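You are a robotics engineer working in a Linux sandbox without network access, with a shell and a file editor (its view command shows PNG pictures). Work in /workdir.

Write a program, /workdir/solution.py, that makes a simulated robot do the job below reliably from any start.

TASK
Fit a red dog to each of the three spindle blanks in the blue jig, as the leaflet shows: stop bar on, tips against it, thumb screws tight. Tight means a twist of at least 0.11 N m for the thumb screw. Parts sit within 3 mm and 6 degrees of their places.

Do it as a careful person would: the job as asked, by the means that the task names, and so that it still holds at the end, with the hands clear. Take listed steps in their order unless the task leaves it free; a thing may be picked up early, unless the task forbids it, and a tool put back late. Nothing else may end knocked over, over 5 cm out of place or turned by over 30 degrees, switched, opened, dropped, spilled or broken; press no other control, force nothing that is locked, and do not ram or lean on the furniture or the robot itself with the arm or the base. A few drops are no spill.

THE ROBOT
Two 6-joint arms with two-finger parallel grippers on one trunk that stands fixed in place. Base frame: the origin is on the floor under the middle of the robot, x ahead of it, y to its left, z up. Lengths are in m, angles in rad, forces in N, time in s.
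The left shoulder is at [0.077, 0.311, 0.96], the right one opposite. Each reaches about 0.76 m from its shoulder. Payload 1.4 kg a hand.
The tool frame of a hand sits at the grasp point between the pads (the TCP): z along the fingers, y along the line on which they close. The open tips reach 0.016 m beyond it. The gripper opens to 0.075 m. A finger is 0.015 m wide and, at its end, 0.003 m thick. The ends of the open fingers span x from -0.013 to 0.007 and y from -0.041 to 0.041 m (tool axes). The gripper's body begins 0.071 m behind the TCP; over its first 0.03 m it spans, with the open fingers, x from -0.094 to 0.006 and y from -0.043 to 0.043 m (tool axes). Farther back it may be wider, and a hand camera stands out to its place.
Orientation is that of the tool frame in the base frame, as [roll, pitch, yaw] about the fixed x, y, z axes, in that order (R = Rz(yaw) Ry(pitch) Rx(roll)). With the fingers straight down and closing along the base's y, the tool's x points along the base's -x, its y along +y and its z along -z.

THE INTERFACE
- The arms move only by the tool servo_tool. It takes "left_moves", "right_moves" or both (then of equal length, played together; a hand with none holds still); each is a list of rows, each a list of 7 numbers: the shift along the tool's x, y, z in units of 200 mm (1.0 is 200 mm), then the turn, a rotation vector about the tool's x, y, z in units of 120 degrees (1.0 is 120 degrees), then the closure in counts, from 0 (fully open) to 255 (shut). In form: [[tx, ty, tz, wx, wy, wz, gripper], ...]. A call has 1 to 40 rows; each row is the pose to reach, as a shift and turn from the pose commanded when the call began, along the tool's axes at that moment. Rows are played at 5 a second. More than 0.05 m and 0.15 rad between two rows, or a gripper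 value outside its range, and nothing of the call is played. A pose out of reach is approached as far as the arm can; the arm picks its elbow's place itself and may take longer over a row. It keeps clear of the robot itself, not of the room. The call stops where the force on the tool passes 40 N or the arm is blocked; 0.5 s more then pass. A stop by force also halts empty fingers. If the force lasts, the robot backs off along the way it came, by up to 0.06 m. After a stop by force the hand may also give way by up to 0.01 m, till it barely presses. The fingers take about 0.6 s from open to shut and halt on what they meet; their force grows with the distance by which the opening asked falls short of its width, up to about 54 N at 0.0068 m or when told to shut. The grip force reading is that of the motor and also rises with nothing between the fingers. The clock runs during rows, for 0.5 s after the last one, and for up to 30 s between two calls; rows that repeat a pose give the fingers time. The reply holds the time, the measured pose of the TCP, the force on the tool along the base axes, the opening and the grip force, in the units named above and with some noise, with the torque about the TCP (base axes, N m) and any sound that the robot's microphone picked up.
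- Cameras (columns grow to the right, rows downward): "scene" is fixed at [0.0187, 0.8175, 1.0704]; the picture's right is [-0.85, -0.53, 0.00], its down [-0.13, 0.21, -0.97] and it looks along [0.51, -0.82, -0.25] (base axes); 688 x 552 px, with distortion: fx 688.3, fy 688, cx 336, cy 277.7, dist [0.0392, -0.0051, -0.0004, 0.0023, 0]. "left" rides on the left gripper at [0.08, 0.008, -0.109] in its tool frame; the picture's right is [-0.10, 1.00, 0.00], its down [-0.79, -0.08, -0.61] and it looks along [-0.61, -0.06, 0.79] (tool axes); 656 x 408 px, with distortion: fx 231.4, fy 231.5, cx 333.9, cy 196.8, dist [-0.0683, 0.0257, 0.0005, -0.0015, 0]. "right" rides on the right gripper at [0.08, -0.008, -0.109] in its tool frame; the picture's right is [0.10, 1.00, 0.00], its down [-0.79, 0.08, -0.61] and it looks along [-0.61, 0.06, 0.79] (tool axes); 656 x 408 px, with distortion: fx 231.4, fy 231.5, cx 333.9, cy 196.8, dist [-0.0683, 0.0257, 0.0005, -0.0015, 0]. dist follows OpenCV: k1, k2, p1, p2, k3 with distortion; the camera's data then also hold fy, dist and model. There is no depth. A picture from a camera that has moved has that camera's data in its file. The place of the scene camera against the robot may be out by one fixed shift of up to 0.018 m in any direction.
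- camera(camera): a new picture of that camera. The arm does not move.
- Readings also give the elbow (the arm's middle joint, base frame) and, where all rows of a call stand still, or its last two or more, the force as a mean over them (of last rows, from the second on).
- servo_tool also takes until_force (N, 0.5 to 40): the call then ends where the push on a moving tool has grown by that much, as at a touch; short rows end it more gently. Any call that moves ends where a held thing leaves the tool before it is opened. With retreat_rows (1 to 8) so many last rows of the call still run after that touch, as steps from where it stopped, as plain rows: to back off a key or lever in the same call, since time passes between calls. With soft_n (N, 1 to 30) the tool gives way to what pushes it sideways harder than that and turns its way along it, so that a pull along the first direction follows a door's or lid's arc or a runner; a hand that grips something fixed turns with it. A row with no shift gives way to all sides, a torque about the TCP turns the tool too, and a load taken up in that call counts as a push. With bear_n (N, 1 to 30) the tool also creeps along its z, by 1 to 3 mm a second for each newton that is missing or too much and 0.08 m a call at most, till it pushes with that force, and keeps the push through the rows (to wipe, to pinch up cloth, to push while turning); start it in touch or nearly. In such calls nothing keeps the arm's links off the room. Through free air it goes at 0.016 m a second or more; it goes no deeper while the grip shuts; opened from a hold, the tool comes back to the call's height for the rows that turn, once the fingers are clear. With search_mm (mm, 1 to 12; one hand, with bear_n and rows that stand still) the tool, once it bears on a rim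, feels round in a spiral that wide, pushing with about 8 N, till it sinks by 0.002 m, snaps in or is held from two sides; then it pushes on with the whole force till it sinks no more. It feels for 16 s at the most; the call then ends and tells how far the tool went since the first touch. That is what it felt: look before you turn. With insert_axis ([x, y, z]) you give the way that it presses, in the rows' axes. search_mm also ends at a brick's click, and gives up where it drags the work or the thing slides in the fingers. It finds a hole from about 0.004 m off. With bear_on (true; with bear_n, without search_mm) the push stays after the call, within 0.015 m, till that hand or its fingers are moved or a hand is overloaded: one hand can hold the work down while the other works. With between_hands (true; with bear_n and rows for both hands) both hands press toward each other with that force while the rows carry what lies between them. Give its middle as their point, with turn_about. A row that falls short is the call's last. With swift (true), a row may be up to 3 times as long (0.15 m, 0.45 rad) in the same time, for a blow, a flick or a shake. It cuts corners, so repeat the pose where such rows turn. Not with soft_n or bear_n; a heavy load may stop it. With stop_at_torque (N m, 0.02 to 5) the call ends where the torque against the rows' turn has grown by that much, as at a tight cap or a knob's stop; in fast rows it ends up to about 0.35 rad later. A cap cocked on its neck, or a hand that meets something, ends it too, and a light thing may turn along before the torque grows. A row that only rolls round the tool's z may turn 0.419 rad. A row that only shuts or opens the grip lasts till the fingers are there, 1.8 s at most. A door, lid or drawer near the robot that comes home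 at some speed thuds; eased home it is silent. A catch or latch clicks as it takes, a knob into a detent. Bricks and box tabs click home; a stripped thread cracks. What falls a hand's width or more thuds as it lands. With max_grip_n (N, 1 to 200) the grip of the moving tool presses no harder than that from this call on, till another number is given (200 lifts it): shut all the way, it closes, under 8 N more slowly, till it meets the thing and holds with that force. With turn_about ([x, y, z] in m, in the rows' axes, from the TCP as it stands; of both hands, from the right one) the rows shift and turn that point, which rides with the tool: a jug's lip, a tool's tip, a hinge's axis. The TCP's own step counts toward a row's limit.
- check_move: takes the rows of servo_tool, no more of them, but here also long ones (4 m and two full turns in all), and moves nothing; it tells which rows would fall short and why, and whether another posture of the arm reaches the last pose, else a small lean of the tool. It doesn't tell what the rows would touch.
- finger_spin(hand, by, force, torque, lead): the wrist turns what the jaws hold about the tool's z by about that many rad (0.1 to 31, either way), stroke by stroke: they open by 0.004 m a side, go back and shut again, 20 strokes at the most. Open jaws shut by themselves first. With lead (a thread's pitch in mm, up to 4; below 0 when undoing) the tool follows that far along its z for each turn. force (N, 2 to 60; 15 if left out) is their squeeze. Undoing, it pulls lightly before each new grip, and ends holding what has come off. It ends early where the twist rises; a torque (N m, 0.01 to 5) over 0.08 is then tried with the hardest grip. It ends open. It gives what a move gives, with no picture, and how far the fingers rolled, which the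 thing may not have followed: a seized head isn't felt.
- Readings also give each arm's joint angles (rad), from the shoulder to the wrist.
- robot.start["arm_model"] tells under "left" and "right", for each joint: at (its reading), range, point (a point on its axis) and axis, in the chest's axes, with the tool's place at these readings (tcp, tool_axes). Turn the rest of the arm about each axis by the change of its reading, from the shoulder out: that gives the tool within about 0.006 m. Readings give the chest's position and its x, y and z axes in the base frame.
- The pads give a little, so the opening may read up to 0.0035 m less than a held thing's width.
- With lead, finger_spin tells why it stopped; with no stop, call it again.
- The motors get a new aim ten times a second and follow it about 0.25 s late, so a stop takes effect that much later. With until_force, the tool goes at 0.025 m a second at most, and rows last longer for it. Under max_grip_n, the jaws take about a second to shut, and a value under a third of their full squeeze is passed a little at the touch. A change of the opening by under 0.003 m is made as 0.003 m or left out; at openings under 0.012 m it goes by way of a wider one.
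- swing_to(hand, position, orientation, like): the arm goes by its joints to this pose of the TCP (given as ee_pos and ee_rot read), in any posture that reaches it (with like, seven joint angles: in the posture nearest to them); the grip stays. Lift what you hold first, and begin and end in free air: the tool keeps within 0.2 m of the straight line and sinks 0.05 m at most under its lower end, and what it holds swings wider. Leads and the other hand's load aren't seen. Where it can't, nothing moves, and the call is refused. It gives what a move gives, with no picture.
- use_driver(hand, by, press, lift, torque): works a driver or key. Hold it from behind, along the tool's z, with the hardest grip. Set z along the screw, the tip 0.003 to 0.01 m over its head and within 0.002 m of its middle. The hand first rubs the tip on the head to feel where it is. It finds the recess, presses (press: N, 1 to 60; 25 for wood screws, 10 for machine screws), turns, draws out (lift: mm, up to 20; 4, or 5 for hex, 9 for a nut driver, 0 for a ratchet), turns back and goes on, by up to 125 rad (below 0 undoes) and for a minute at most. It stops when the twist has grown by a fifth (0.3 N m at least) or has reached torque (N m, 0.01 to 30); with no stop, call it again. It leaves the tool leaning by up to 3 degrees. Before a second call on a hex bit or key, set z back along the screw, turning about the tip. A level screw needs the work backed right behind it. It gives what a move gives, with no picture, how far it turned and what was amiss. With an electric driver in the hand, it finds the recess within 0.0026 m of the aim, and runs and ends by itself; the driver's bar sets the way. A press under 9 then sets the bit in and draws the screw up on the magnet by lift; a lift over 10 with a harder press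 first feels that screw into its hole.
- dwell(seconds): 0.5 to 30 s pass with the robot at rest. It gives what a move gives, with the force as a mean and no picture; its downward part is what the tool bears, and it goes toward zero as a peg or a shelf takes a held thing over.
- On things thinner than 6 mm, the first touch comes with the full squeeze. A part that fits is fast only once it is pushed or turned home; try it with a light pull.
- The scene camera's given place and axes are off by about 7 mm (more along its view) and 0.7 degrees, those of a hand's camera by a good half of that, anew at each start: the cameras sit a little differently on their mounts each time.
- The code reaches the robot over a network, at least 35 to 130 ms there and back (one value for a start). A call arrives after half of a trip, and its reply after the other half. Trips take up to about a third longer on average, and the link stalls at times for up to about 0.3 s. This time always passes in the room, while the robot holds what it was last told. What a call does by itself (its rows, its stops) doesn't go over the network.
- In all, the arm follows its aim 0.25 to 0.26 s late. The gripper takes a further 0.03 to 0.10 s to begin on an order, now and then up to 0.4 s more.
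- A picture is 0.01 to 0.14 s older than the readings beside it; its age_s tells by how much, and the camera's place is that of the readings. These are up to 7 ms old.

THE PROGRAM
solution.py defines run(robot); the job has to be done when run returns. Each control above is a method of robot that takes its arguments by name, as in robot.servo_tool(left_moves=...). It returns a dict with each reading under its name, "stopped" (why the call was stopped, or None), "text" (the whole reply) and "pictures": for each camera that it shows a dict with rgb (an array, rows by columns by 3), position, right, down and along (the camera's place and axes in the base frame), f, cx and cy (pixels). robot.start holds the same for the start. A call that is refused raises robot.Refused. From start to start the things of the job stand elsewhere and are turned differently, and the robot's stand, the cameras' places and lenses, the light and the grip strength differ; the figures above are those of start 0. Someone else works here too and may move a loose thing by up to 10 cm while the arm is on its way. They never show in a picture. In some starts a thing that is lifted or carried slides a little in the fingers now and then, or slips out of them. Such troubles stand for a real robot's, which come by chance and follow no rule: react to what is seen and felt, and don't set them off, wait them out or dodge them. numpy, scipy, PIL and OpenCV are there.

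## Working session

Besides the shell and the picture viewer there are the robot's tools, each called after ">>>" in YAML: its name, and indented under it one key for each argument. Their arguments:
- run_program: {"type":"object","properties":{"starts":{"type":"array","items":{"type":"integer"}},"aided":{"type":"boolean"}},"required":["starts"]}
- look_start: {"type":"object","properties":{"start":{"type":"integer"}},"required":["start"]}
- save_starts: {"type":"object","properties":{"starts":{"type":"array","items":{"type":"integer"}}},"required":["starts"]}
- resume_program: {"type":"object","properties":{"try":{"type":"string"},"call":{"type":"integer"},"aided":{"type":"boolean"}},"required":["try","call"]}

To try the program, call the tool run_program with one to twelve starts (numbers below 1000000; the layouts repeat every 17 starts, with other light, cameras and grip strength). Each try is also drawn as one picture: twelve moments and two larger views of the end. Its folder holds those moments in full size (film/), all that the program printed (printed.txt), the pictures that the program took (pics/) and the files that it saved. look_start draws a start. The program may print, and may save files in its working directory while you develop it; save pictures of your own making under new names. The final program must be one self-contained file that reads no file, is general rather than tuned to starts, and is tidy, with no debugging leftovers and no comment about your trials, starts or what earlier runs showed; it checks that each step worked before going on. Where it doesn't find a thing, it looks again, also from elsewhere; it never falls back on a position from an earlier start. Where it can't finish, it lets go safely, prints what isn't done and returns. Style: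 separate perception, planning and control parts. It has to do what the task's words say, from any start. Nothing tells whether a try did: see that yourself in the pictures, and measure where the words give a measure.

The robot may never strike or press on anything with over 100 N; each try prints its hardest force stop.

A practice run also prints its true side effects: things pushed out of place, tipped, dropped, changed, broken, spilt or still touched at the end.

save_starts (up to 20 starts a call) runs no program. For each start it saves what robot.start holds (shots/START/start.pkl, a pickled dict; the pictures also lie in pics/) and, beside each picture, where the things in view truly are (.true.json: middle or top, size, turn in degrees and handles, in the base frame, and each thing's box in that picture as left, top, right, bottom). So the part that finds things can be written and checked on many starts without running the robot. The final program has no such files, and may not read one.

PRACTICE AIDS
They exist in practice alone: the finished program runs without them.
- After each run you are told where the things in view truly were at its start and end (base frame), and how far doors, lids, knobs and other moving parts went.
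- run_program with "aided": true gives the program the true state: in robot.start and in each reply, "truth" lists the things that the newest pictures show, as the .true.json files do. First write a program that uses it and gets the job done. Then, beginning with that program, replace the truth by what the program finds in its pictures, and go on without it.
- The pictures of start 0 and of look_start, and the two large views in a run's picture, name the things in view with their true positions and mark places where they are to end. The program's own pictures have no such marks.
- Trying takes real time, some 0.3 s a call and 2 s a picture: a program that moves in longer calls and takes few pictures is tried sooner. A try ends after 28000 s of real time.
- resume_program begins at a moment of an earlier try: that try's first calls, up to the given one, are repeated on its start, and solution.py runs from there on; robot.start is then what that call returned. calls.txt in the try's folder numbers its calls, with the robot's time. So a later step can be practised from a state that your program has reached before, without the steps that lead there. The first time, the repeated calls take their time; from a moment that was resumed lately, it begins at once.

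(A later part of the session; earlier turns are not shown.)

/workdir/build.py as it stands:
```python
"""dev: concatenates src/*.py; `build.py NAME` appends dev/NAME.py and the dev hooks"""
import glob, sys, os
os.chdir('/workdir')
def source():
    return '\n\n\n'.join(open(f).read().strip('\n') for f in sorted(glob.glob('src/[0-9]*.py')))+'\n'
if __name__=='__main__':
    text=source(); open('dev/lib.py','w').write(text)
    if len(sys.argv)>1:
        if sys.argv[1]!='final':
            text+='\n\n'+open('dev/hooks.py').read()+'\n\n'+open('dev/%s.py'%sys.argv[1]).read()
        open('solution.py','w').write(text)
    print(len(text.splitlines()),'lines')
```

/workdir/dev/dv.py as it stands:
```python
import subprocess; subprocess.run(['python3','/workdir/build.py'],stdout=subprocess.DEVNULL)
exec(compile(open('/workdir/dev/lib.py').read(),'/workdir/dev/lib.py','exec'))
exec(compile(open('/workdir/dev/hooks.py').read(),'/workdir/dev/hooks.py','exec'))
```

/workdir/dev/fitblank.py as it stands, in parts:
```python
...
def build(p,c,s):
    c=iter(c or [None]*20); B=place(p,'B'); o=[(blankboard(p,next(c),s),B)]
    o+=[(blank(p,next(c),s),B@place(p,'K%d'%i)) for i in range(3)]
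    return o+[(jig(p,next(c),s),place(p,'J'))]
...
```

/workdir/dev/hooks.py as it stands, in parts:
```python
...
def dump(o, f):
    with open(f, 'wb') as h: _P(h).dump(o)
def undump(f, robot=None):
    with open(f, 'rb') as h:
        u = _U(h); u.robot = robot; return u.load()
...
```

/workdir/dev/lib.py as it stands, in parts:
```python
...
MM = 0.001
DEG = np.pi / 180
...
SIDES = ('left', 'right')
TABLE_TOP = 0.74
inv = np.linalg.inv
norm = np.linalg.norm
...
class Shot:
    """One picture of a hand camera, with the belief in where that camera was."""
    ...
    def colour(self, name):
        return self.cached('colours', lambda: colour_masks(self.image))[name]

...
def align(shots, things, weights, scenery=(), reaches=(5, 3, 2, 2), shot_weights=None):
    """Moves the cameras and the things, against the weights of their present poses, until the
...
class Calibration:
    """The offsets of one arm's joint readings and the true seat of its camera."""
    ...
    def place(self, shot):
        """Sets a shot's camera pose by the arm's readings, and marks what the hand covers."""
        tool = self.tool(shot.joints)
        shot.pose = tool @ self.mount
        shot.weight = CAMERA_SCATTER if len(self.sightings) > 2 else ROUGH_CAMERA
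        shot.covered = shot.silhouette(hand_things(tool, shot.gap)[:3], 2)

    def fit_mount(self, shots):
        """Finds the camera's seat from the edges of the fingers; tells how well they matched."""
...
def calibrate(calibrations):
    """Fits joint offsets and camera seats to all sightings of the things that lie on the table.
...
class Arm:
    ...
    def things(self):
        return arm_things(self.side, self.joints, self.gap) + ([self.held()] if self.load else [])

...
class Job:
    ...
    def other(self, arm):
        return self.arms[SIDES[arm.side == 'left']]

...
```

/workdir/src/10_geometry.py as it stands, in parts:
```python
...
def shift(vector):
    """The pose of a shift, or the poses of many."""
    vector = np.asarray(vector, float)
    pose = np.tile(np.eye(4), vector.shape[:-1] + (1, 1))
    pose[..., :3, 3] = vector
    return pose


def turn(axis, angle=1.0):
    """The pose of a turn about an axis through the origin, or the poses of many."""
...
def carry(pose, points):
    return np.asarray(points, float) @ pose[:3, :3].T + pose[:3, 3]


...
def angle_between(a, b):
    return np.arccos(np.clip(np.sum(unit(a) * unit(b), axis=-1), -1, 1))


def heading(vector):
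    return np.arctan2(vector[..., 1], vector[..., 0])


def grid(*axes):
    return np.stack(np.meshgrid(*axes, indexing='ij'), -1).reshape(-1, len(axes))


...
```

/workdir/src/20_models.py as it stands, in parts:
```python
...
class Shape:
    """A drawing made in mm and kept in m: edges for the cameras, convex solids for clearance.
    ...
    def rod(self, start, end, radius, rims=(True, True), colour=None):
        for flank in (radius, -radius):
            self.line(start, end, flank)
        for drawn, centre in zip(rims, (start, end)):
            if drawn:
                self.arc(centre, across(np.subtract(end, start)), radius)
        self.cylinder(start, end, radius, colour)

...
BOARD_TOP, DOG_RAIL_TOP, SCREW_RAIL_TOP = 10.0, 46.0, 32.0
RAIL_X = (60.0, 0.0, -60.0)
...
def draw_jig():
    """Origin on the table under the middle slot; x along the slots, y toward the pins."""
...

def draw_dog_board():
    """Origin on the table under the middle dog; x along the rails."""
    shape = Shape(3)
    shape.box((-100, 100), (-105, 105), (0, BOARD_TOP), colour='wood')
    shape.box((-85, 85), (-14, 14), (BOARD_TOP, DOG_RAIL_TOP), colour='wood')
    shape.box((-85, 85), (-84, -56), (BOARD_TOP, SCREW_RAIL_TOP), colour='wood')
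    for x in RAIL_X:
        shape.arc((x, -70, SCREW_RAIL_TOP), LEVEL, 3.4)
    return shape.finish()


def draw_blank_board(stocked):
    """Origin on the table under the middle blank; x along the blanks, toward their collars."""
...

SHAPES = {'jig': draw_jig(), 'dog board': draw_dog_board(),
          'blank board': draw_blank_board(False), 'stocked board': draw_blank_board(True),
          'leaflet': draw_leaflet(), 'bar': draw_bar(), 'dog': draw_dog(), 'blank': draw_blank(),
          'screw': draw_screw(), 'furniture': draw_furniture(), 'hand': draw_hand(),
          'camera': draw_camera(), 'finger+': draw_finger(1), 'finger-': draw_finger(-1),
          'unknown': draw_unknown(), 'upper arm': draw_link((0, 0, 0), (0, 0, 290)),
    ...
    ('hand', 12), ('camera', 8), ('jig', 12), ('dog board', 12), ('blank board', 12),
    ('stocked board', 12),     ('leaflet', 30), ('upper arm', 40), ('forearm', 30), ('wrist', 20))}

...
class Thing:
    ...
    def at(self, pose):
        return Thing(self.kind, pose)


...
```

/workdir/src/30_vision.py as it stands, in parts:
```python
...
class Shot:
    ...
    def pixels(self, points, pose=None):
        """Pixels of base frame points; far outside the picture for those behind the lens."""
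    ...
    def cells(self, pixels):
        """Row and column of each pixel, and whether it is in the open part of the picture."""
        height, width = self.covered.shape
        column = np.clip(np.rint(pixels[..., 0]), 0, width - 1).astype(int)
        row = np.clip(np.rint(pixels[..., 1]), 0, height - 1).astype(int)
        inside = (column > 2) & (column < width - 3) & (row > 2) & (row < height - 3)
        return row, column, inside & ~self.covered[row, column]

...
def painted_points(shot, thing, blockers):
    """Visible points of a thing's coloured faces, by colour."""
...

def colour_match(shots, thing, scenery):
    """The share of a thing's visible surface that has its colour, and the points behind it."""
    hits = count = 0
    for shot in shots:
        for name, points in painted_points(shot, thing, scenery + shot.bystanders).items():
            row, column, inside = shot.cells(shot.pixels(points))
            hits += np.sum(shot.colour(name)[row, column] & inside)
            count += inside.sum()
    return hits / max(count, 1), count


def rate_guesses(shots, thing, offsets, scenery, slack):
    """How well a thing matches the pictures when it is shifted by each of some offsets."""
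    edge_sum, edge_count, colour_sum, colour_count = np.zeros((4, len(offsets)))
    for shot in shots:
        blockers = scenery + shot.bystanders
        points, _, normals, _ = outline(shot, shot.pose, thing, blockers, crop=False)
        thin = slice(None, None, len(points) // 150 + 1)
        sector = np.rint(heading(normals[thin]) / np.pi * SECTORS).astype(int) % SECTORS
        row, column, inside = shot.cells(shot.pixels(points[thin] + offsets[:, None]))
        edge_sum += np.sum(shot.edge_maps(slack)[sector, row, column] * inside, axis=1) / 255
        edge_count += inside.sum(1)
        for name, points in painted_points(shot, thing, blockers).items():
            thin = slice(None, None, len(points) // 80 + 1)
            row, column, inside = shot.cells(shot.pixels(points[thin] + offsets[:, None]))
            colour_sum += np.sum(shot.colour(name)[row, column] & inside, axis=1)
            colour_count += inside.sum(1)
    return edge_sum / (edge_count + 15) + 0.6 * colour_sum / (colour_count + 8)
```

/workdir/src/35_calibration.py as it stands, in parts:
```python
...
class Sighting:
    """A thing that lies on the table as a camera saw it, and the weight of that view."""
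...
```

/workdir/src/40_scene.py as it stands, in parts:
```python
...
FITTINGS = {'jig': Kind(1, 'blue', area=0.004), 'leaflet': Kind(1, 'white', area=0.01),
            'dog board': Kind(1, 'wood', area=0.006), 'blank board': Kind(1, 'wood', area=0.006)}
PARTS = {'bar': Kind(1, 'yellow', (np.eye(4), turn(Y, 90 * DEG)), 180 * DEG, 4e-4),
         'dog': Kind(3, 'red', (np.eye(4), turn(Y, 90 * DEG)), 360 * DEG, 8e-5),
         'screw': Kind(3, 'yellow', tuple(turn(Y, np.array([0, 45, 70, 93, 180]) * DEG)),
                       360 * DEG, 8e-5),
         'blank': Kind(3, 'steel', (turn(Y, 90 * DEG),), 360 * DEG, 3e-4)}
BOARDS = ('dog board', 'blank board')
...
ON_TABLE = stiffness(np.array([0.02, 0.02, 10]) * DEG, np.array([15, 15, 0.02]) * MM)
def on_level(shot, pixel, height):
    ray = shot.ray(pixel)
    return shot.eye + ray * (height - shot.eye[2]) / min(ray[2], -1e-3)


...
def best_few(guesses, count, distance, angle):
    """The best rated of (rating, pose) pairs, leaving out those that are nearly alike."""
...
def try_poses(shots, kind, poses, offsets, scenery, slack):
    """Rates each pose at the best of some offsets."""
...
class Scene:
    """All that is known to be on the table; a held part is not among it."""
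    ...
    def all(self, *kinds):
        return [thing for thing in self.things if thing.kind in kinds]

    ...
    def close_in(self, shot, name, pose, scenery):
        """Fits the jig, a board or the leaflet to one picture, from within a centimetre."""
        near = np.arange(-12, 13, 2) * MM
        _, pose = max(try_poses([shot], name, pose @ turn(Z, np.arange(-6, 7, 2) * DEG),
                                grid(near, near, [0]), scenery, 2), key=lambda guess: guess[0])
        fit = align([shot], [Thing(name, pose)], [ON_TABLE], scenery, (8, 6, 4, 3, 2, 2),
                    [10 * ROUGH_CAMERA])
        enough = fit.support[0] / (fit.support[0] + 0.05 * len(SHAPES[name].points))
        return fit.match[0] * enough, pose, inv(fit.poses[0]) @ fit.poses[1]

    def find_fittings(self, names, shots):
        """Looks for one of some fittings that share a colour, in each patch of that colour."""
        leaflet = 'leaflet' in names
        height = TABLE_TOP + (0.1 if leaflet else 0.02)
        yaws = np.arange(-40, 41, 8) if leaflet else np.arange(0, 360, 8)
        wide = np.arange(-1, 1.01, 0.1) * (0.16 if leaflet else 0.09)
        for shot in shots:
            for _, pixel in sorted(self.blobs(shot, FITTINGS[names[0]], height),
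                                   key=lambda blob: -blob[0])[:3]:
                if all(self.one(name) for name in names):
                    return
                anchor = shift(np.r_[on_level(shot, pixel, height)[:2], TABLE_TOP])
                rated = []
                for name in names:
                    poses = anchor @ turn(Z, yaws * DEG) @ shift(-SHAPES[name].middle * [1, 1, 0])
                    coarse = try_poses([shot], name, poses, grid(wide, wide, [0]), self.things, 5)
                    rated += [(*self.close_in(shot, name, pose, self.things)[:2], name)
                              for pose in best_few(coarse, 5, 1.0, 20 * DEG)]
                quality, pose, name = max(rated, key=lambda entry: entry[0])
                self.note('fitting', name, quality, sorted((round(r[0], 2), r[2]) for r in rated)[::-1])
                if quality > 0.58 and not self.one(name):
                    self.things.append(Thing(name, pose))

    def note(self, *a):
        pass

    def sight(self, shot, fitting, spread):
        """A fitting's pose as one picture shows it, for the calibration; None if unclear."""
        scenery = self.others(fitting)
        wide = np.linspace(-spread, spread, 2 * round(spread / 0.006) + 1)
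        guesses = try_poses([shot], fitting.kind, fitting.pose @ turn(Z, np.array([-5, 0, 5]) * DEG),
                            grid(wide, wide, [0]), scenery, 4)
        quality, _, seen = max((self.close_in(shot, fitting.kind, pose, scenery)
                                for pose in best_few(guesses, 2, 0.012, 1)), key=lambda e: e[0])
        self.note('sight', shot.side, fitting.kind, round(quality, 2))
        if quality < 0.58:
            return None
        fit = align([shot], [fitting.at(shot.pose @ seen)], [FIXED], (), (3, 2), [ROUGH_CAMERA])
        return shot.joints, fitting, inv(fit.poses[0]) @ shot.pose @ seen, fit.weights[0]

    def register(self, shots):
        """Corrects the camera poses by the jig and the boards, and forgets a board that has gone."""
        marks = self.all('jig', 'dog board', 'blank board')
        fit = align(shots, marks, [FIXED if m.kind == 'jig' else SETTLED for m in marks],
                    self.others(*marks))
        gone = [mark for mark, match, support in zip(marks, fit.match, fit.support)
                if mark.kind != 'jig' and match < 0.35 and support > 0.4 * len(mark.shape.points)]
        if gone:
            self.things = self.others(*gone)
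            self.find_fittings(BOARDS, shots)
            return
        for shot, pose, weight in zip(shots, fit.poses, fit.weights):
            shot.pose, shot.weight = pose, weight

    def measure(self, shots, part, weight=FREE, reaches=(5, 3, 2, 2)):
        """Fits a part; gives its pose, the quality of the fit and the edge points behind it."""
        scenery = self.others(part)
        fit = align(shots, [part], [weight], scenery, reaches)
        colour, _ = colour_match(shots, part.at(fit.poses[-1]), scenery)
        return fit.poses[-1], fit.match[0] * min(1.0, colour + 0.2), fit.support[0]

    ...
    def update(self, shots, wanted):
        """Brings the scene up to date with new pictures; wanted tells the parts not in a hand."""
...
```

```bash
cd /workdir && python3 - <<'EOF'
s=open('/workdir/src/20_models.py').read()
s=s.replace("('stocked board', 12),     ('leaflet', 30), ('upper arm', 40), ('forearm', 30), ('wrist', 20))}","('stocked board', 12), ('leaflet', 30), ('upper arm', 40), ('forearm', 30), ('wrist', 20))}")
open('/workdir/src/20_models.py','w').write(s)
s=open('/workdir/src/40_scene.py').read()
i=s.index('    def find_fittings'); j=s.index('    def note')
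s=s[:i]+'''    def find_fittings(self, names, shot):
        """Looks for the jig, or for the boards, in each near patch of their colour."""
        height, wide = TABLE_TOP + 0.02, np.arange(-90, 91, 9) * MM
        for _, pixel in sorted(self.blobs(shot, FITTINGS[names[0]], height),
                               key=lambda blob: -blob[0])[:3]:
            anchor = np.r_[on_level(shot, pixel, height)[:2], TABLE_TOP]
            if all(self.one(name) for name in names) or norm(anchor - shot.eye) > 0.5:
                continue
            rated = []
            for name in names:
                looks = 'stocked board' if name == 'blank board' else name
                poses = (shift(anchor) @ turn(Z, np.arange(0, 360, 8) * DEG)
                         @ shift(-SHAPES[name].middle * [1, 1, 0]))
                coarse = try_poses([shot], looks, poses, grid(wide, wide, [0]), self.things, 5)
                rated += [(*self.close_in(shot, looks, pose, self.things)[:2], name)
                          for pose in best_few(coarse, 6, 1.0, 20 * DEG)]
            rated.sort(key=lambda entry: -entry[0])
            (quality, pose, name), runner_up = rated[0], rated[1][0]
            self.note('fitting', name, quality, [(round(r[0], 2), r[2]) for r in rated[1:4]])
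            if quality > max(0.62, runner_up + 0.08) and not self.one(name):
                self.things.append(Thing(name, pose))

    def find_leaflet(self, shots):
        """Looks for the white sheet that stands behind the work."""
        blobs = [(count, shot, pixel) for shot in shots
                 for count, pixel in self.blobs(shot, FITTINGS['leaflet'], TABLE_TOP + 0.08)]
        blobs = sorted(blobs, key=lambda blob: -blob[0])[:8]
        if not blobs:
            return
        views = list({id(shot): shot for _, shot, _ in blobs}.values())
        anchor = np.median([on_level(shot, pixel, TABLE_TOP + 0.08) for _, shot, pixel in blobs], 0)
        poses = shift(np.r_[anchor[:2], TABLE_TOP]) @ turn(Z, np.arange(-40, 41, 4) * DEG)
        offsets = grid(np.arange(-120, 60, 6), np.arange(-200, 201, 8), [0]) * MM
        guesses = try_poses(views, 'leaflet', poses, offsets, self.things, 4)
        fits = [align(views, [Thing('leaflet', pose)], [ON_TABLE], self.things, (9, 7, 5, 4, 3, 3))
                for pose in best_few(guesses, 3, 1.0, 2 * DEG)]
        fit = max(fits, key=lambda fit: fit.match[0])
        self.note('leaflet', fit.match, fit.support, len(views))
        if fit.match[0] > 0.35:
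            self.things.append(Thing('leaflet', fit.poses[-1]))

'''+s[j:]
s=s.replace("return shot.joints, fitting, inv(fit.poses[0]) @ shot.pose @ seen, fit.weights[0]","return Sighting(shot.readings, fitting, inv(fit.poses[0]) @ shot.pose @ seen, fit.weights[0])")
s=s.replace("            self.find_fittings(BOARDS, shots)\n","            for shot in shots:\n                self.find_fittings(BOARDS, shot)\n")
open('/workdir/src/40_scene.py','w').write(s)
EOF
cat > dev/off.py <<'EOF'
def load_raw(n):
    raw,mounts=pickle.load(open('/workdir/data/%s.pkl'%n,'rb'))
    S=[]
    for r in raw:
        s=Shot(r,r['side'],r['joints'],r['gap'],[Thing(*b) for b in r['by']]); s.truth=r['truth']; S.append(s)
    return S,{k:Calibration(k,m) for k,m in mounts.items()}
def truth_of(S):
    th={}
    for s in S:
        for t in s.truth or []: th[(t['name'],tuple(np.round(t['centre'],2)))]=t
    return list(th.values())
NAMES={'bar':'stop bar','dog':'carrier dog','blank':'spindle blank','screw':'thumb screw','dog board':'dog board','blank board':'blank board','leaflet':'dog fitting leaflet'}
def gauge(scene,T):
    A=[];B=[]
    for k in ('dog board','blank board'):
        m=scene.one(k); t=[t for t in T if t['name']==k]
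        if m and t: A.append(m.pose[:2,3]); B.append(t[0]['centre'][:2])
    A=np.array(A);B=np.array(B)
    if len(A)<2: return turn(Z,-heading(scene.one('jig').pose[:3,0]))
    a=heading(B[1]-B[0])-heading(A[1]-A[0]); G=turn(Z,a); G[:2,3]=B.mean(0)-G[:2,:2]@A.mean(0); return G
def compare(scene,T,only=None,tol=None):
    G=gauge(scene,T); out=[]
    for t in scene.things:
        if t.kind=='jig' or (only and t.kind not in only): continue
        c=[x for x in T if x['name']==NAMES[t.kind]]
        if not c: out.append('%s ?'%t.kind); continue
        m=carry(G,t.middle); x=min(c,key=lambda x:norm(m-x['centre'])); P=G@t.pose
        e=(m-x['centre'])*1000; tilt=np.degrees(angle_between(P[:3,2],Z))
        if t.kind=='bar': tilt=min(tilt,180-tilt)
        yaw=(np.degrees(heading(P[:3,0]))-x['yaw']+90*(t.kind=='leaflet')*-1+180)%360-180
        if t.kind=='bar': yaw=(yaw+90)%180-90
        if t.kind in('screw','blank'): yaw=0
        if tol is None or norm(e)>tol or abs(tilt-x['tilt'])>tol*2 or abs(yaw)>tol*2: out.append('%s %s yaw %.1f tilt %.0f/%d'%(t.kind,e.round(1),yaw,tilt,x['tilt']))
    return out
EOF
echo "exec(compile(open('/workdir/dev/off.py').read(),'/workdir/dev/off.py','exec'))" >> dev/dv.py
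cat > dev/t1.py <<'EOF'
exec(open('/workdir/dev/dv.py').read())
def one(n):
    t0=time.process_time()
    S,C=load_raw(n); sc=Scene(); notes=[]; sc.note=lambda *a: notes.append(a)
    for side in SIDES:
        own=[s for s in S if s.side==side]; c=C[side]; c.fit_mount(own[:3])
        for shot in own:
            c.place(shot)
            for names in (('jig',),BOARDS):
                if names==('jig',) or len(c.sightings)>2: sc.find_fittings(names,shot)
                for f in sc.all(*names):
                    g=sc.sight(shot,f,0.012 if len(c.sightings)>3 else 0.06)
                    if g: c.sightings.append(g); calibrate(list(C.values())); c.place(shot)
    for s in S: C[s.side].place(s)
    sc.find_leaflet(S)
    del sc.note
    dump((sc,S,C),'/tmp/sv%s.pkl'%n)
    print(n,'%.0fs'%(time.process_time()-t0),[a for a in notes if a[0]!='sight'],'\n   ',compare(sc,truth_of(S)),flush=True)
for n in sys.argv[1:]: one(n)
EOF
export OMP_NUM_THREADS=1 OPENBLAS_NUM_THREADS=1; python3 build.py; (python3 dev/t1.py 1 4 5 7 8 > /tmp/o1 2>&1 & sleep 2; python3 dev/t1.py 10 12 14 15 16 > /tmp/o2 2>&1; wait); cat /tmp/o1 /tmp/o2 | sed 's/np.float64//g'
```

```text
1509 lines
1 33s [('fitting', 'jig', (0.8823915038678379), [((0.55), 'jig'), ((0.48), 'jig'), ((0.42), 'jig')]), ('fitting', 'dog board', (0.9048006509357202), [((0.68), 'dog board'), ((0.6), 'dog board'), ((0.56), 'dog board')]), ('fitting', 'dog board', (0.5048543689320388), [((0.49), 'dog board'), ((0.42), 'dog board'), ((0.4), 'dog board')]), ('fitting', 'blank board', (0.7635933806146572), [((0.72), 'dog board'), ((0.6), 'dog board'), ((0.59), 'blank board')]), ('fitting', 'dog board', (0.5714285714285714), [((0.56), 'blank board'), ((0.55), 'dog board'), ((0.55), 'blank board')]), ('fitting', 'blank board', (0.7653701380175658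), [((0.65), 'dog board'), ((0.61), 'dog board'), ((0.59), 'blank board')]), ('leaflet', array([0.82]), array([572.]), 8)] 
    ['dog board [-0.  -0.4  0. ] yaw 0.3 tilt 0/0', 'blank board [0.  0.4 0.7] yaw -0.4 tilt 0/0', 'leaflet [ 6.  -2.3 -0.5] yaw -0.0 tilt 0/0']
4 31s [('fitting', 'jig', (0.8144491810634956), [((0.51), 'jig'), ((0.42), 'jig'), ((0.39), 'jig')]), ('fitting', 'dog board', (0.39999999999999997), [((0.38), 'dog board'), ((0.26), 'dog board'), ((0.25), 'blank board')]), ('fitting', 'dog board', (0.8737690241718891), [((0.65), 'dog board'), ((0.58), 'blank board'), ((0.57), 'dog board')]), ('fitting', 'blank board', (0.46411483253588515), [((0.45), 'dog board'), ((0.44), 'blank board'), ((0.43), 'dog board')]), ('fitting', 'blank board', (0.7025920873124147), [((0.62), 'dog board'), ((0.57), 'blank board'), ((0.53), 'blank board')]), ('leaflet', array([0.77]), array([516.]), 8)] 
    ['dog board [0.2 1.3 0. ] yaw 0.4 tilt 0/0', 'blank board [-0.2 -1.3  0.7] yaw 0.3 tilt 0/0', 'leaflet [ 2.   5.  -0.5] yaw -0.7 tilt 0/0']
5 36s [('fitting', 'jig', (0.8684436801375752), [((0.41), 'jig'), ((0.34), 'jig'), ((0.33), 'jig')]), ('fitting', 'dog board', (0.8298217179902756), [((0.53), 'dog board'), ((0.5), 'dog board'), ((0.36), 'blank board')]), ('fitting', 'dog board', (0.7294589178356714), [((0.71), 'blank board'), ((0.6), 'blank board'), ((0.59), 'dog board')]), ('fitting', 'blank board', (0.78023598820059), [((0.65), 'dog board'), ((0.62), 'dog board'), ((0.48), 'dog board')]), ('leaflet', array([0.85]), array([671.]), 8)] 
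    ['dog board [ 0.  -0.2  0. ] yaw -0.1 tilt 0/0', 'blank board [-0.   0.2  0.7] yaw 0.2 tilt 0/0', 'leaflet [ 2.2  2.8 -0.5] yaw 0.3 tilt 0/0']
7 35s [('fitting', 'jig', (0.8995389728744504), [((0.51), 'jig'), ((0.43), 'jig'), ((0.41), 'jig')]), ('fitting', 'dog board', (0.9071618037135278), [((0.72), 'dog board'), ((0.54), 'blank board'), ((0.48), 'dog board')]), ('fitting', 'dog board', (0.5477178423236514), [((0.47), 'dog board'), ((0.45), 'dog board'), ((0.43), 'dog board')]), ('fitting', 'blank board', (0.7726098191214471), [((0.63), 'dog board'), ((0.58), 'dog board'), ((0.53), 'blank board')]), ('leaflet', array([0.39]), array([366.]), 6)] 
    ['dog board [-0.1  0.7  0. ] yaw 0.1 tilt 0/0', 'blank board [ 0.1 -0.7  0.7] yaw -0.1 tilt 0/0', 'leaflet [-104.8  -87.4   -0.5] yaw -35.6 tilt 0/0']
8 36s [('fitting', 'jig', (0.878494766132238), [((0.52), 'jig'), ((0.49), 'jig'), ((0.49), 'jig')]), ('fitting', 'dog board', (0.8773354995938262), [((0.68), 'dog board'), ((0.57), 'dog board'), ((0.56), 'blank board')]), ('fitting', 'dog board', (0.5066666666666667), [((0.4), 'dog board'), ((0.39), 'dog board'), ((0.37), 'dog board')]), ('fitting', 'blank board', (0.7971830985915492), [((0.74), 'dog board'), ((0.62), 'blank board'), ((0.59), 'dog board')]), ('fitting', 'dog board', (0.5597964376590331), [((0.43), 'dog board'), ((0.38), 'blank board'), ((0.36), 'blank board')]), ('fitting', 'blank board', (0.8432642487046631), [((0.69), 'dog board'), ((0.67), 'dog board'), ((0.62), 'blank board')]), ('leaflet', array([0.46]), array([301.]), 8)] 
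    ['dog board [0.2 0.8 0. ] yaw 0.4 tilt 0/0', 'blank board [-0.2 -0.8  0.7] yaw 0.2 tilt 0/0', 'leaflet [-377.7 -156.6   -0.5] yaw -28.2 tilt 0/0']
10 28s [('fitting', 'jig', (0.8812886658106689), [((0.61), 'jig'), ((0.46), 'jig'), ((0.42), 'jig')]), ('fitting', 'dog board', (0.8524319868095631), [((0.74), 'dog board'), ((0.53), 'dog board'), ((0.49), 'dog board')]), ('fitting', 'blank board', (0.7648809523809523), [((0.61), 'dog board'), ((0.6), 'blank board'), ((0.53), 'dog board')]), ('leaflet', array([0.92]), array([427.]), 6)] 
    ['dog board [0.  1.1 0. ] yaw 0.1 tilt 0/0', 'blank board [-0.  -1.1  0.7] yaw -0.6 tilt 0/0', 'leaflet [ 5.6  2.1 -0.5] yaw -0.1 tilt 0/0']
12 36s [('fitting', 'jig', (0.8414967078850168), [((0.84), 'jig'), ((0.52), 'jig'), ((0.49), 'jig')]), ('fitting', 'jig', (0.8745171833217786), [((0.29), 'jig'), ((0.27), 'jig'), ((0.26), 'jig')]), ('fitting', 'blank board', (0.6019900497512437), [((0.44), 'blank board'), ((0.42), 'blank board'), ((0.4), 'dog board')]), ('fitting', 'dog board', (0.39999999999999997), [((0.36), 'dog board'), ((0.31), 'dog board'), ((0.3), 'dog board')]), ('fitting', 'dog board', (0.8418891170431212), [((0.74), 'dog board'), ((0.64), 'dog board'), ((0.53), 'dog board')]), ('fitting', 'blank board', (0.6976127320954907), [((0.66), 'dog board'), ((0.51), 'blank board'), ((0.49), 'dog board')]), ('fitting', 'dog board', (0.3170028818443804), [((0.3), 'blank board'), ((0.28), 'blank board'), ((0.26), 'dog board')]), ('fitting', 'blank board', (0.7416762342135477), [((0.62), 'dog board'), ((0.61), 'dog board'), ((0.56), 'blank board')]), ('leaflet', array([0.33]), array([325.]), 6)] 
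    ['dog board [-0. -0.  0.] yaw -0.0 tilt 0/0', 'blank board [0.  0.  0.7] yaw -0.4 tilt 0/0']
14 32s [('fitting', 'jig', (0.8758724510743122), [((0.53), 'jig'), ((0.5), 'jig'), ((0.46), 'jig')]), ('fitting', 'dog board', (0.8845166809238666), [((0.66), 'dog board'), ((0.51), 'dog board'), ((0.51), 'dog board')]), ('fitting', 'dog board', (0.45083932853717024), [((0.38), 'dog board'), ((0.31), 'dog board'), ((0.31), 'dog board')]), ('fitting', 'blank board', (0.864406779661017), [((0.62), 'blank board'), ((0.55), 'blank board'), ((0.5), 'blank board')]), ('leaflet', array([0.46]), array([298.]), 6)] 
    ['dog board [-0.   0.6 -0. ] yaw -0.2 tilt 0/0', 'blank board [ 0.  -0.6  0.7] yaw -0.0 tilt 0/0', 'leaflet [-95.8 211.6  -0.5] yaw 8.5 tilt 0/0']
15 31s [('fitting', 'jig', (0.8778680347726949), [((0.54), 'jig'), ((0.5), 'jig'), ((0.39), 'jig')]), ('fitting', 'dog board', (0.8885163453478625), [((0.72), 'dog board'), ((0.51), 'dog board'), ((0.51), 'dog board')]), ('fitting', 'blank board', (0.8816120906801008), [((0.65), 'dog board'), ((0.63), 'blank board'), ((0.62), 'blank board')]), ('leaflet', array([0.79]), array([298.]), 4)] 
    ['dog board [-0.   0.2 -0. ] yaw -0.0 tilt 0/0', 'blank board [ 0.  -0.2  0.7] yaw -0.3 tilt 0/0', 'leaflet [ 3.2  0.9 -0.5] yaw -0.2 tilt 0/0']
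16 33s [('fitting', 'jig', (0.8860623046243397), [((0.53), 'jig'), ((0.5), 'jig'), ((0.43), 'jig')]), ('fitting', 'dog board', (0.8769657724329325), [((0.66), 'dog board'), ((0.5), 'blank board'), ((0.46), 'blank board')]), ('fitting', 'blank board', (0.797191887675507), [((0.64), 'dog board'), ((0.58), 'blank board'), ((0.57), 'blank board')]), ('leaflet', array([0.97]), array([391.]), 5)] 
    ['dog board [ 0.1 -0.3  0. ] yaw -0.0 tilt 0/0', 'blank board [-0.1  0.3  0.7] yaw -0.0 tilt 0/0', 'leaflet [ 3.5  4.6 -0.5] yaw 0.4 tilt 0/0']
```

```bash
cd /workdir && python3 - <<'EOF'
s=open('/workdir/src/20_models.py').read()
s=s.replace('''def draw_dog_board():
    """Origin on the table under the middle dog; x along the rails."""
    shape = Shape(3)
''','''def draw_dog_board(stocked):
    """Origin on the table under the middle dog; x along the rails."""
    shape = Shape(3)
    for x in RAIL_X if stocked else ():
        shape.rod((x - 5.9, 0, DOG_RAIL_TOP + 12), (x + 5.9, 0, DOG_RAIL_TOP + 12), 12.1, colour='red')
''')
s=s.replace("""SHAPES = {'jig': draw_jig(), 'dog board': draw_dog_board(),
          'blank board': draw_blank_board(False), 'stocked board': draw_blank_board(True),
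""","""SHAPES = {'jig': draw_jig(), 'dog board': draw_dog_board(False),
          'full dog board': draw_dog_board(True), 'blank board': draw_blank_board(False),
          'full blank board': draw_blank_board(True),
""").replace("('stocked board', 12), ","('full dog board', 12), ('full blank board', 12),\n    ")
open('/workdir/src/20_models.py','w').write(s)
s=open('/workdir/src/30_vision.py').read()
i=s.index('def colour_match'); j=s.index('def rate_guesses')
s=s[:i]+'''def colour_match(shots, thing, scenery):
    """For each of a thing's colours, the share of its visible surface that has that colour."""
    counts = {}
    for shot in shots:
        for name, points in painted_points(shot, thing, scenery + shot.bystanders).items():
            row, column, inside = shot.cells(shot.pixels(points))
            counts[name] = counts.get(name, 0) + np.array(
                [np.sum(shot.colour(name)[row, column] & inside), inside.sum()])
    return {name: (hits + 1) / (count + 3) for name, (hits, count) in counts.items()}


'''+s[j:]
open('/workdir/src/30_vision.py','w').write(s)
s=open('/workdir/src/40_scene.py').read()
s=s.replace("looks = 'stocked board' if name == 'blank board' else name","looks = 'full ' + name if name in BOARDS else name")
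s=s.replace('''        return fit.match[0] * enough, pose, inv(fit.poses[0]) @ fit.poses[1]
''','''        seen = inv(fit.poses[0]) @ fit.poses[1]
        colours = colour_match([shot], Thing(name, shot.pose @ seen), scenery)
        return fit.match[0] * enough * min(1.0, 0.5 + min(colours.values())), pose, seen
''')
i=s.index('    def find_leaflet'); j=s.index('    def note')
s=s[:i]+'''    def find_leaflet(self, shots):
        """Looks for the white sheet that stands behind the work."""
        behind = grid((0.75, 0.85), np.arange(-0.4, 0.41, 0.1), TABLE_TOP + np.array([0, 0.1, 0.2]))
        views = sorted(shots, key=lambda shot: -shot.cells(shot.pixels(behind))[2].sum())[:9]
        poses = shift([0.75, 0, TABLE_TOP]) @ turn(Z, np.arange(-35, 36, 5) * DEG)
        offsets = grid(np.arange(-150, 151, 8), np.arange(-400, 401, 12), [0]) * MM
        guesses = try_poses(views, 'leaflet', poses, offsets, self.things, 5)
        fits = [align(views, [Thing('leaflet', pose)], [ON_TABLE], self.things, (12, 9, 7, 5, 4, 3))
                for pose in best_few(guesses, 4, 0.03, 2 * DEG)]
        fit = max(fits, key=lambda fit: fit.match[0])
        self.note('leaflet', fit.match, fit.support, len(views))
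        if fit.match[0] > 0.55:
            self.things.append(Thing('leaflet', fit.poses[-1]))

'''+s[j:]
s=s.replace('''        colour, _ = colour_match(shots, part.at(fit.poses[-1]), scenery)
''','''        colour = colour_match(shots, part.at(fit.poses[-1]), scenery)[PARTS[part.kind].colour]
''')
open('/workdir/src/40_scene.py','w').write(s)
EOF
sed -i "s/\[a for a in notes if a\[0\]!='sight'\]/[(a[1][:3],round(float(a[2]),2),float(a[3][0][0])) if a[0]=='fitting' else a for a in notes if a[0]!='sight']/; s/compare(sc,truth_of(S))/compare(sc,truth_of(S),tol=2)/" dev/t1.py
cat > par.sh <<'EOF'
#!/bin/bash
# par.sh script args...: two workers
export OMP_NUM_THREADS=1 OPENBLAS_NUM_THREADS=1
s=$1; shift; python3 /workdir/build.py >/dev/null
printf '%s\n' "$@" | NOBUILD=1 xargs -P2 -n1 python3 $s 2>&1 | sed 's/np.float64//g'
EOF
chmod +x par.sh; sed -i '1s/.*/import subprocess, os; os.environ.get("NOBUILD") or subprocess.run(["python3","\/workdir\/build.py"],stdout=subprocess.DEVNULL)/' dev/dv.py
./par.sh dev/t1.py 0 2 1 4 5 7 8 10 12 14 15 16
```

```text
2 35s [('jig', 0.88, 0.37), ('dog', 0.83, 0.73), ('bla', 0.75, 0.56), ('leaflet', array([0.85]), array([1170.]), 9)] 
    ['leaflet [ 2.6  0.6 -0.5] yaw -0.0 tilt 0/0']
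0 36s [('jig', 0.86, 0.39), ('dog', 0.79, 0.71), ('bla', 0.8, 0.64), ('leaflet', array([0.84]), array([1027.]), 9)] 
    ['leaflet [ 2.1 -3.3 -0.5] yaw 0.4 tilt 0/0']
4 34s [('jig', 0.81, 0.51), ('dog', 0.28, 0.27), ('dog', 0.77, 0.65), ('dog', 0.39, 0.39), ('bla', 0.7, 0.57), ('leaflet', array([0.86]), array([819.]), 9)] 
    ['leaflet [ 2.   2.  -0.5] yaw -0.8 tilt 0/0']
1 35s [('jig', 0.88, 0.55), ('dog', 0.89, 0.67), ('dog', 0.46, 0.33), ('bla', 0.76, 0.58), ('leaflet', array([0.81]), array([1024.]), 9)] 
    ['leaflet [ 2.   2.6 -0.5] yaw 0.8 tilt 0/0']
7 38s [('jig', 0.9, 0.51), ('dog', 0.8, 0.7), ('dog', 0.44, 0.42), ('bla', 0.77, 0.52), ('leaflet', array([0.86]), array([959.]), 9)] 
    ['leaflet [ 2.4  1.2 -0.5] yaw 0.5 tilt 0/0']
5 38s [('jig', 0.87, 0.41), ('dog', 0.69, 0.57), ('bla', 0.71, 0.6), ('leaflet', array([0.82]), array([1000.]), 9)] 
    []
10 33s [('jig', 0.88, 0.61), ('dog', 0.84, 0.75), ('bla', 0.76, 0.6), ('leaflet', array([0.88]), array([993.]), 9)] 
    ['leaflet [ 2.1 -1.9 -0.5] yaw -0.1 tilt 0/0']
8 36s [('jig', 0.88, 0.52), ('dog', 0.9, 0.72), ('bla', 0.35, 0.27), ('bla', 0.8, 0.62), ('leaflet', array([0.89]), array([802.]), 9)] 
    ['leaflet [ 4.   1.9 -0.5] yaw 0.6 tilt 0/0']
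12 38s [('jig', 0.84, 0.84), ('jig', 0.87, 0.29), ('bla', 0.6, 0.43), ('dog', 0.37, 0.3), ('dog', 0.73, 0.62), ('bla', 0.7, 0.45), ('leaflet', array([0.83]), array([841.]), 9)] 
    ['leaflet [ 1.6  2.2 -0.5] yaw -0.0 tilt 0/0']
14 36s [('jig', 0.88, 0.53), ('dog', 0.73, 0.61), ('bla', 0.25, 0.24), ('bla', 0.86, 0.62), ('leaflet', array([0.85]), array([932.]), 9)] 
    ['leaflet [ 3.6  0.3 -0.5] yaw 0.3 tilt 0/0']
15 35s [('jig', 0.88, 0.54), ('dog', 0.77, 0.69), ('bla', 0.88, 0.63), ('dog', 0.67, 0.58), ('leaflet', array([0.82]), array([1050.]), 9)] 
    ['leaflet [ 1.9  2.  -0.5] yaw 0.2 tilt 0/0']
16 34s [('jig', 0.89, 0.53), ('dog', 0.84, 0.65), ('bla', 0.8, 0.58), ('leaflet', array([0.89]), array([574.]), 9)] 
    ['leaflet [ 3.3  4.4 -0.5] yaw -0.0 tilt 0/0']
```

```bash
cd /workdir && python3 - <<'EOF'
s=open('/workdir/src/40_scene.py').read()
i=s.index('            rated = []\n            for name in names:'); j=s.index("            self.note('fitting'")
s=s[:i]+'''            rated = []
            for name in names:
                looks = 'full ' + name if name in BOARDS else name
                poses = (shift(anchor) @ turn(Z, np.arange(0, 360, 8) * DEG)
                         @ shift(-SHAPES[name].middle * [1, 1, 0]))
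                coarse = try_poses([shot], looks, poses, grid(wide, wide, [0]), self.things, 5)
                poses = best_few(coarse, 5, 1.0, 20 * DEG)
                rated += [(*self.close_in(shot, looks, pose, self.things)[:2], name)
                          for pose in poses + [pose @ turn(Z, np.pi) for pose in poses[:2]]]
            rated.sort(key=lambda entry: -entry[0])
            quality, pose, name = rated[0]
            runner_up = max(rival for rival, other, kind in rated
                            if kind != name or other[:3, 0] @ pose[:3, 0] < 0.9)
'''+s[j:]
s=s.replace("[(round(r[0], 2), r[2]) for r in rated[1:4]]","[(round(runner_up,2),)]").replace("max(0.62, runner_up + 0.08)","max(0.62, runner_up + 0.06)")
open('/workdir/src/40_scene.py','w').write(s)
EOF
cat > dev/t2.py <<'EOF'
exec(open('/workdir/dev/dv.py').read())
def one(n):
    t0=time.process_time()
    sc,S,C=undump('/tmp/sv%s.pkl'%n)
    sc.update(S,{k:v.count for k,v in PARTS.items()})
    print(n,'%.0fs'%(time.process_time()-t0),{k:len(sc.all(k)) for k in PARTS},'\n   ',compare(sc,truth_of(S),PARTS,tol=2.5),flush=True)
    dump((sc,S,C),'/tmp/pt%s.pkl'%n)
for n in sys.argv[1:]: one(n)
EOF
./par.sh dev/t2.py 0 2 1 4 5 7 8 10 12 14 15 16
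```

```text
0 15s {'bar': 1, 'dog': 3, 'screw': 3, 'blank': 3} 
    ['dog [0.8 0.3 0.3] yaw 178.3 tilt 1/0', 'screw [ 0.4 -1.3 -0.6] yaw 0.0 tilt 95/90']
2 15s {'bar': 1, 'dog': 3, 'screw': 3, 'blank': 3} 
    ['dog [-1.5  7.8  3.6] yaw 164.5 tilt 3/0']
1 15s {'bar': 1, 'dog': 3, 'screw': 3, 'blank': 3} 
    ['blank [-0.3 -0.8 -2.4] yaw 0.0 tilt 90/90', 'blank [ 0.3  0.7 -3.1] yaw 0.0 tilt 89/90', 'blank [-0.  -0.2 -0.9] yaw 0.0 tilt 96/90', 'dog [-0.7 -0.   0.5] yaw -178.3 tilt 1/0']
4 15s {'bar': 1, 'dog': 3, 'screw': 3, 'blank': 3} 
    ['blank [ 1.   2.4 -5.9] yaw 0.0 tilt 92/90', 'blank [-0.9 -0.8 -2.3] yaw 0.0 tilt 90/90', 'dog [1.2 1.  0.6] yaw -179.3 tilt 1/0']
7 15s {'bar': 1, 'dog': 3, 'screw': 3, 'blank': 3} 
    ['blank [ 0.1  0.9 -3.7] yaw 0.0 tilt 89/90']
5 16s {'bar': 1, 'dog': 3, 'screw': 3, 'blank': 3} 
    ['blank [-0.6 -0.8 -9.3] yaw 0.0 tilt 96/90', 'dog [ 0.3 -0.7  0.5] yaw -179.8 tilt 1/0', 'dog [0.3 1.5 0.9] yaw -178.5 tilt 2/0', 'screw [0.7 2.6 0.2] yaw 0.0 tilt 97/90']
10 13s {'bar': 1, 'dog': 3, 'screw': 3, 'blank': 3} 
    ['blank [  1.7   9.  -12.3] yaw 0.0 tilt 90/90', 'blank [ 1.5  0.6 -2.5] yaw 0.0 tilt 90/90', 'blank [-2.4  1.   0.7] yaw 0.0 tilt 90/90', 'dog [0.  0.4 0.4] yaw 178.6 tilt 0/0']
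8 14s {'bar': 1, 'dog': 3, 'screw': 3, 'blank': 3} 
    ['blank [ -2.4   1.8 -10.5] yaw 0.0 tilt 93/90', 'blank [ 0.7  0.8 -7.4] yaw 0.0 tilt 93/90', 'dog [0.  0.9 0.1] yaw -179.3 tilt 0/0', 'dog [-1.3  0.8  0.3] yaw -179.0 tilt 1/0', 'screw [ 0.4 -1.2  0.6] yaw 0.0 tilt 76/70']
12 15s {'bar': 1, 'dog': 3, 'screw': 3, 'blank': 3} 
    ['dog [-0.1 -0.1  0.7] yaw -179.7 tilt 1/0', 'dog [ 0.3 -0.1  0.6] yaw -179.4 tilt 1/0']
14 14s {'bar': 1, 'dog': 3, 'screw': 3, 'blank': 3} 
    ['blank [-1.8  0.5  1.7] yaw 0.0 tilt 92/90', 'blank [-2.4 -0.4  2.7] yaw 0.0 tilt 90/90', 'dog [-0.3  1.   0.7] yaw 179.0 tilt 1/0', 'dog [-0.1  0.1  0.6] yaw 179.7 tilt 0/0']
15 15s {'bar': 1, 'dog': 3, 'screw': 3, 'blank': 3} 
    ['blank [ 2.3 -0.  -5.3] yaw 0.0 tilt 92/90', 'blank [-2.9 -0.1  3.1] yaw 0.0 tilt 91/90', 'dog [-0.7 -0.3  0.4] yaw 179.8 tilt 1/0']
16 14s {'bar': 1, 'dog': 3, 'screw': 3, 'blank': 3} 
    ['blank [-0.2 -0.5 -2.6] yaw 0.0 tilt 89/90', 'bar [ 0.1 -0.2  0.6] yaw -5.6 tilt 89/90', 'dog [0.  0.4 0.3] yaw -179.4 tilt 1/0', 'screw [ 0.  -0.2  0.6] yaw 0.0 tilt 95/90']
```

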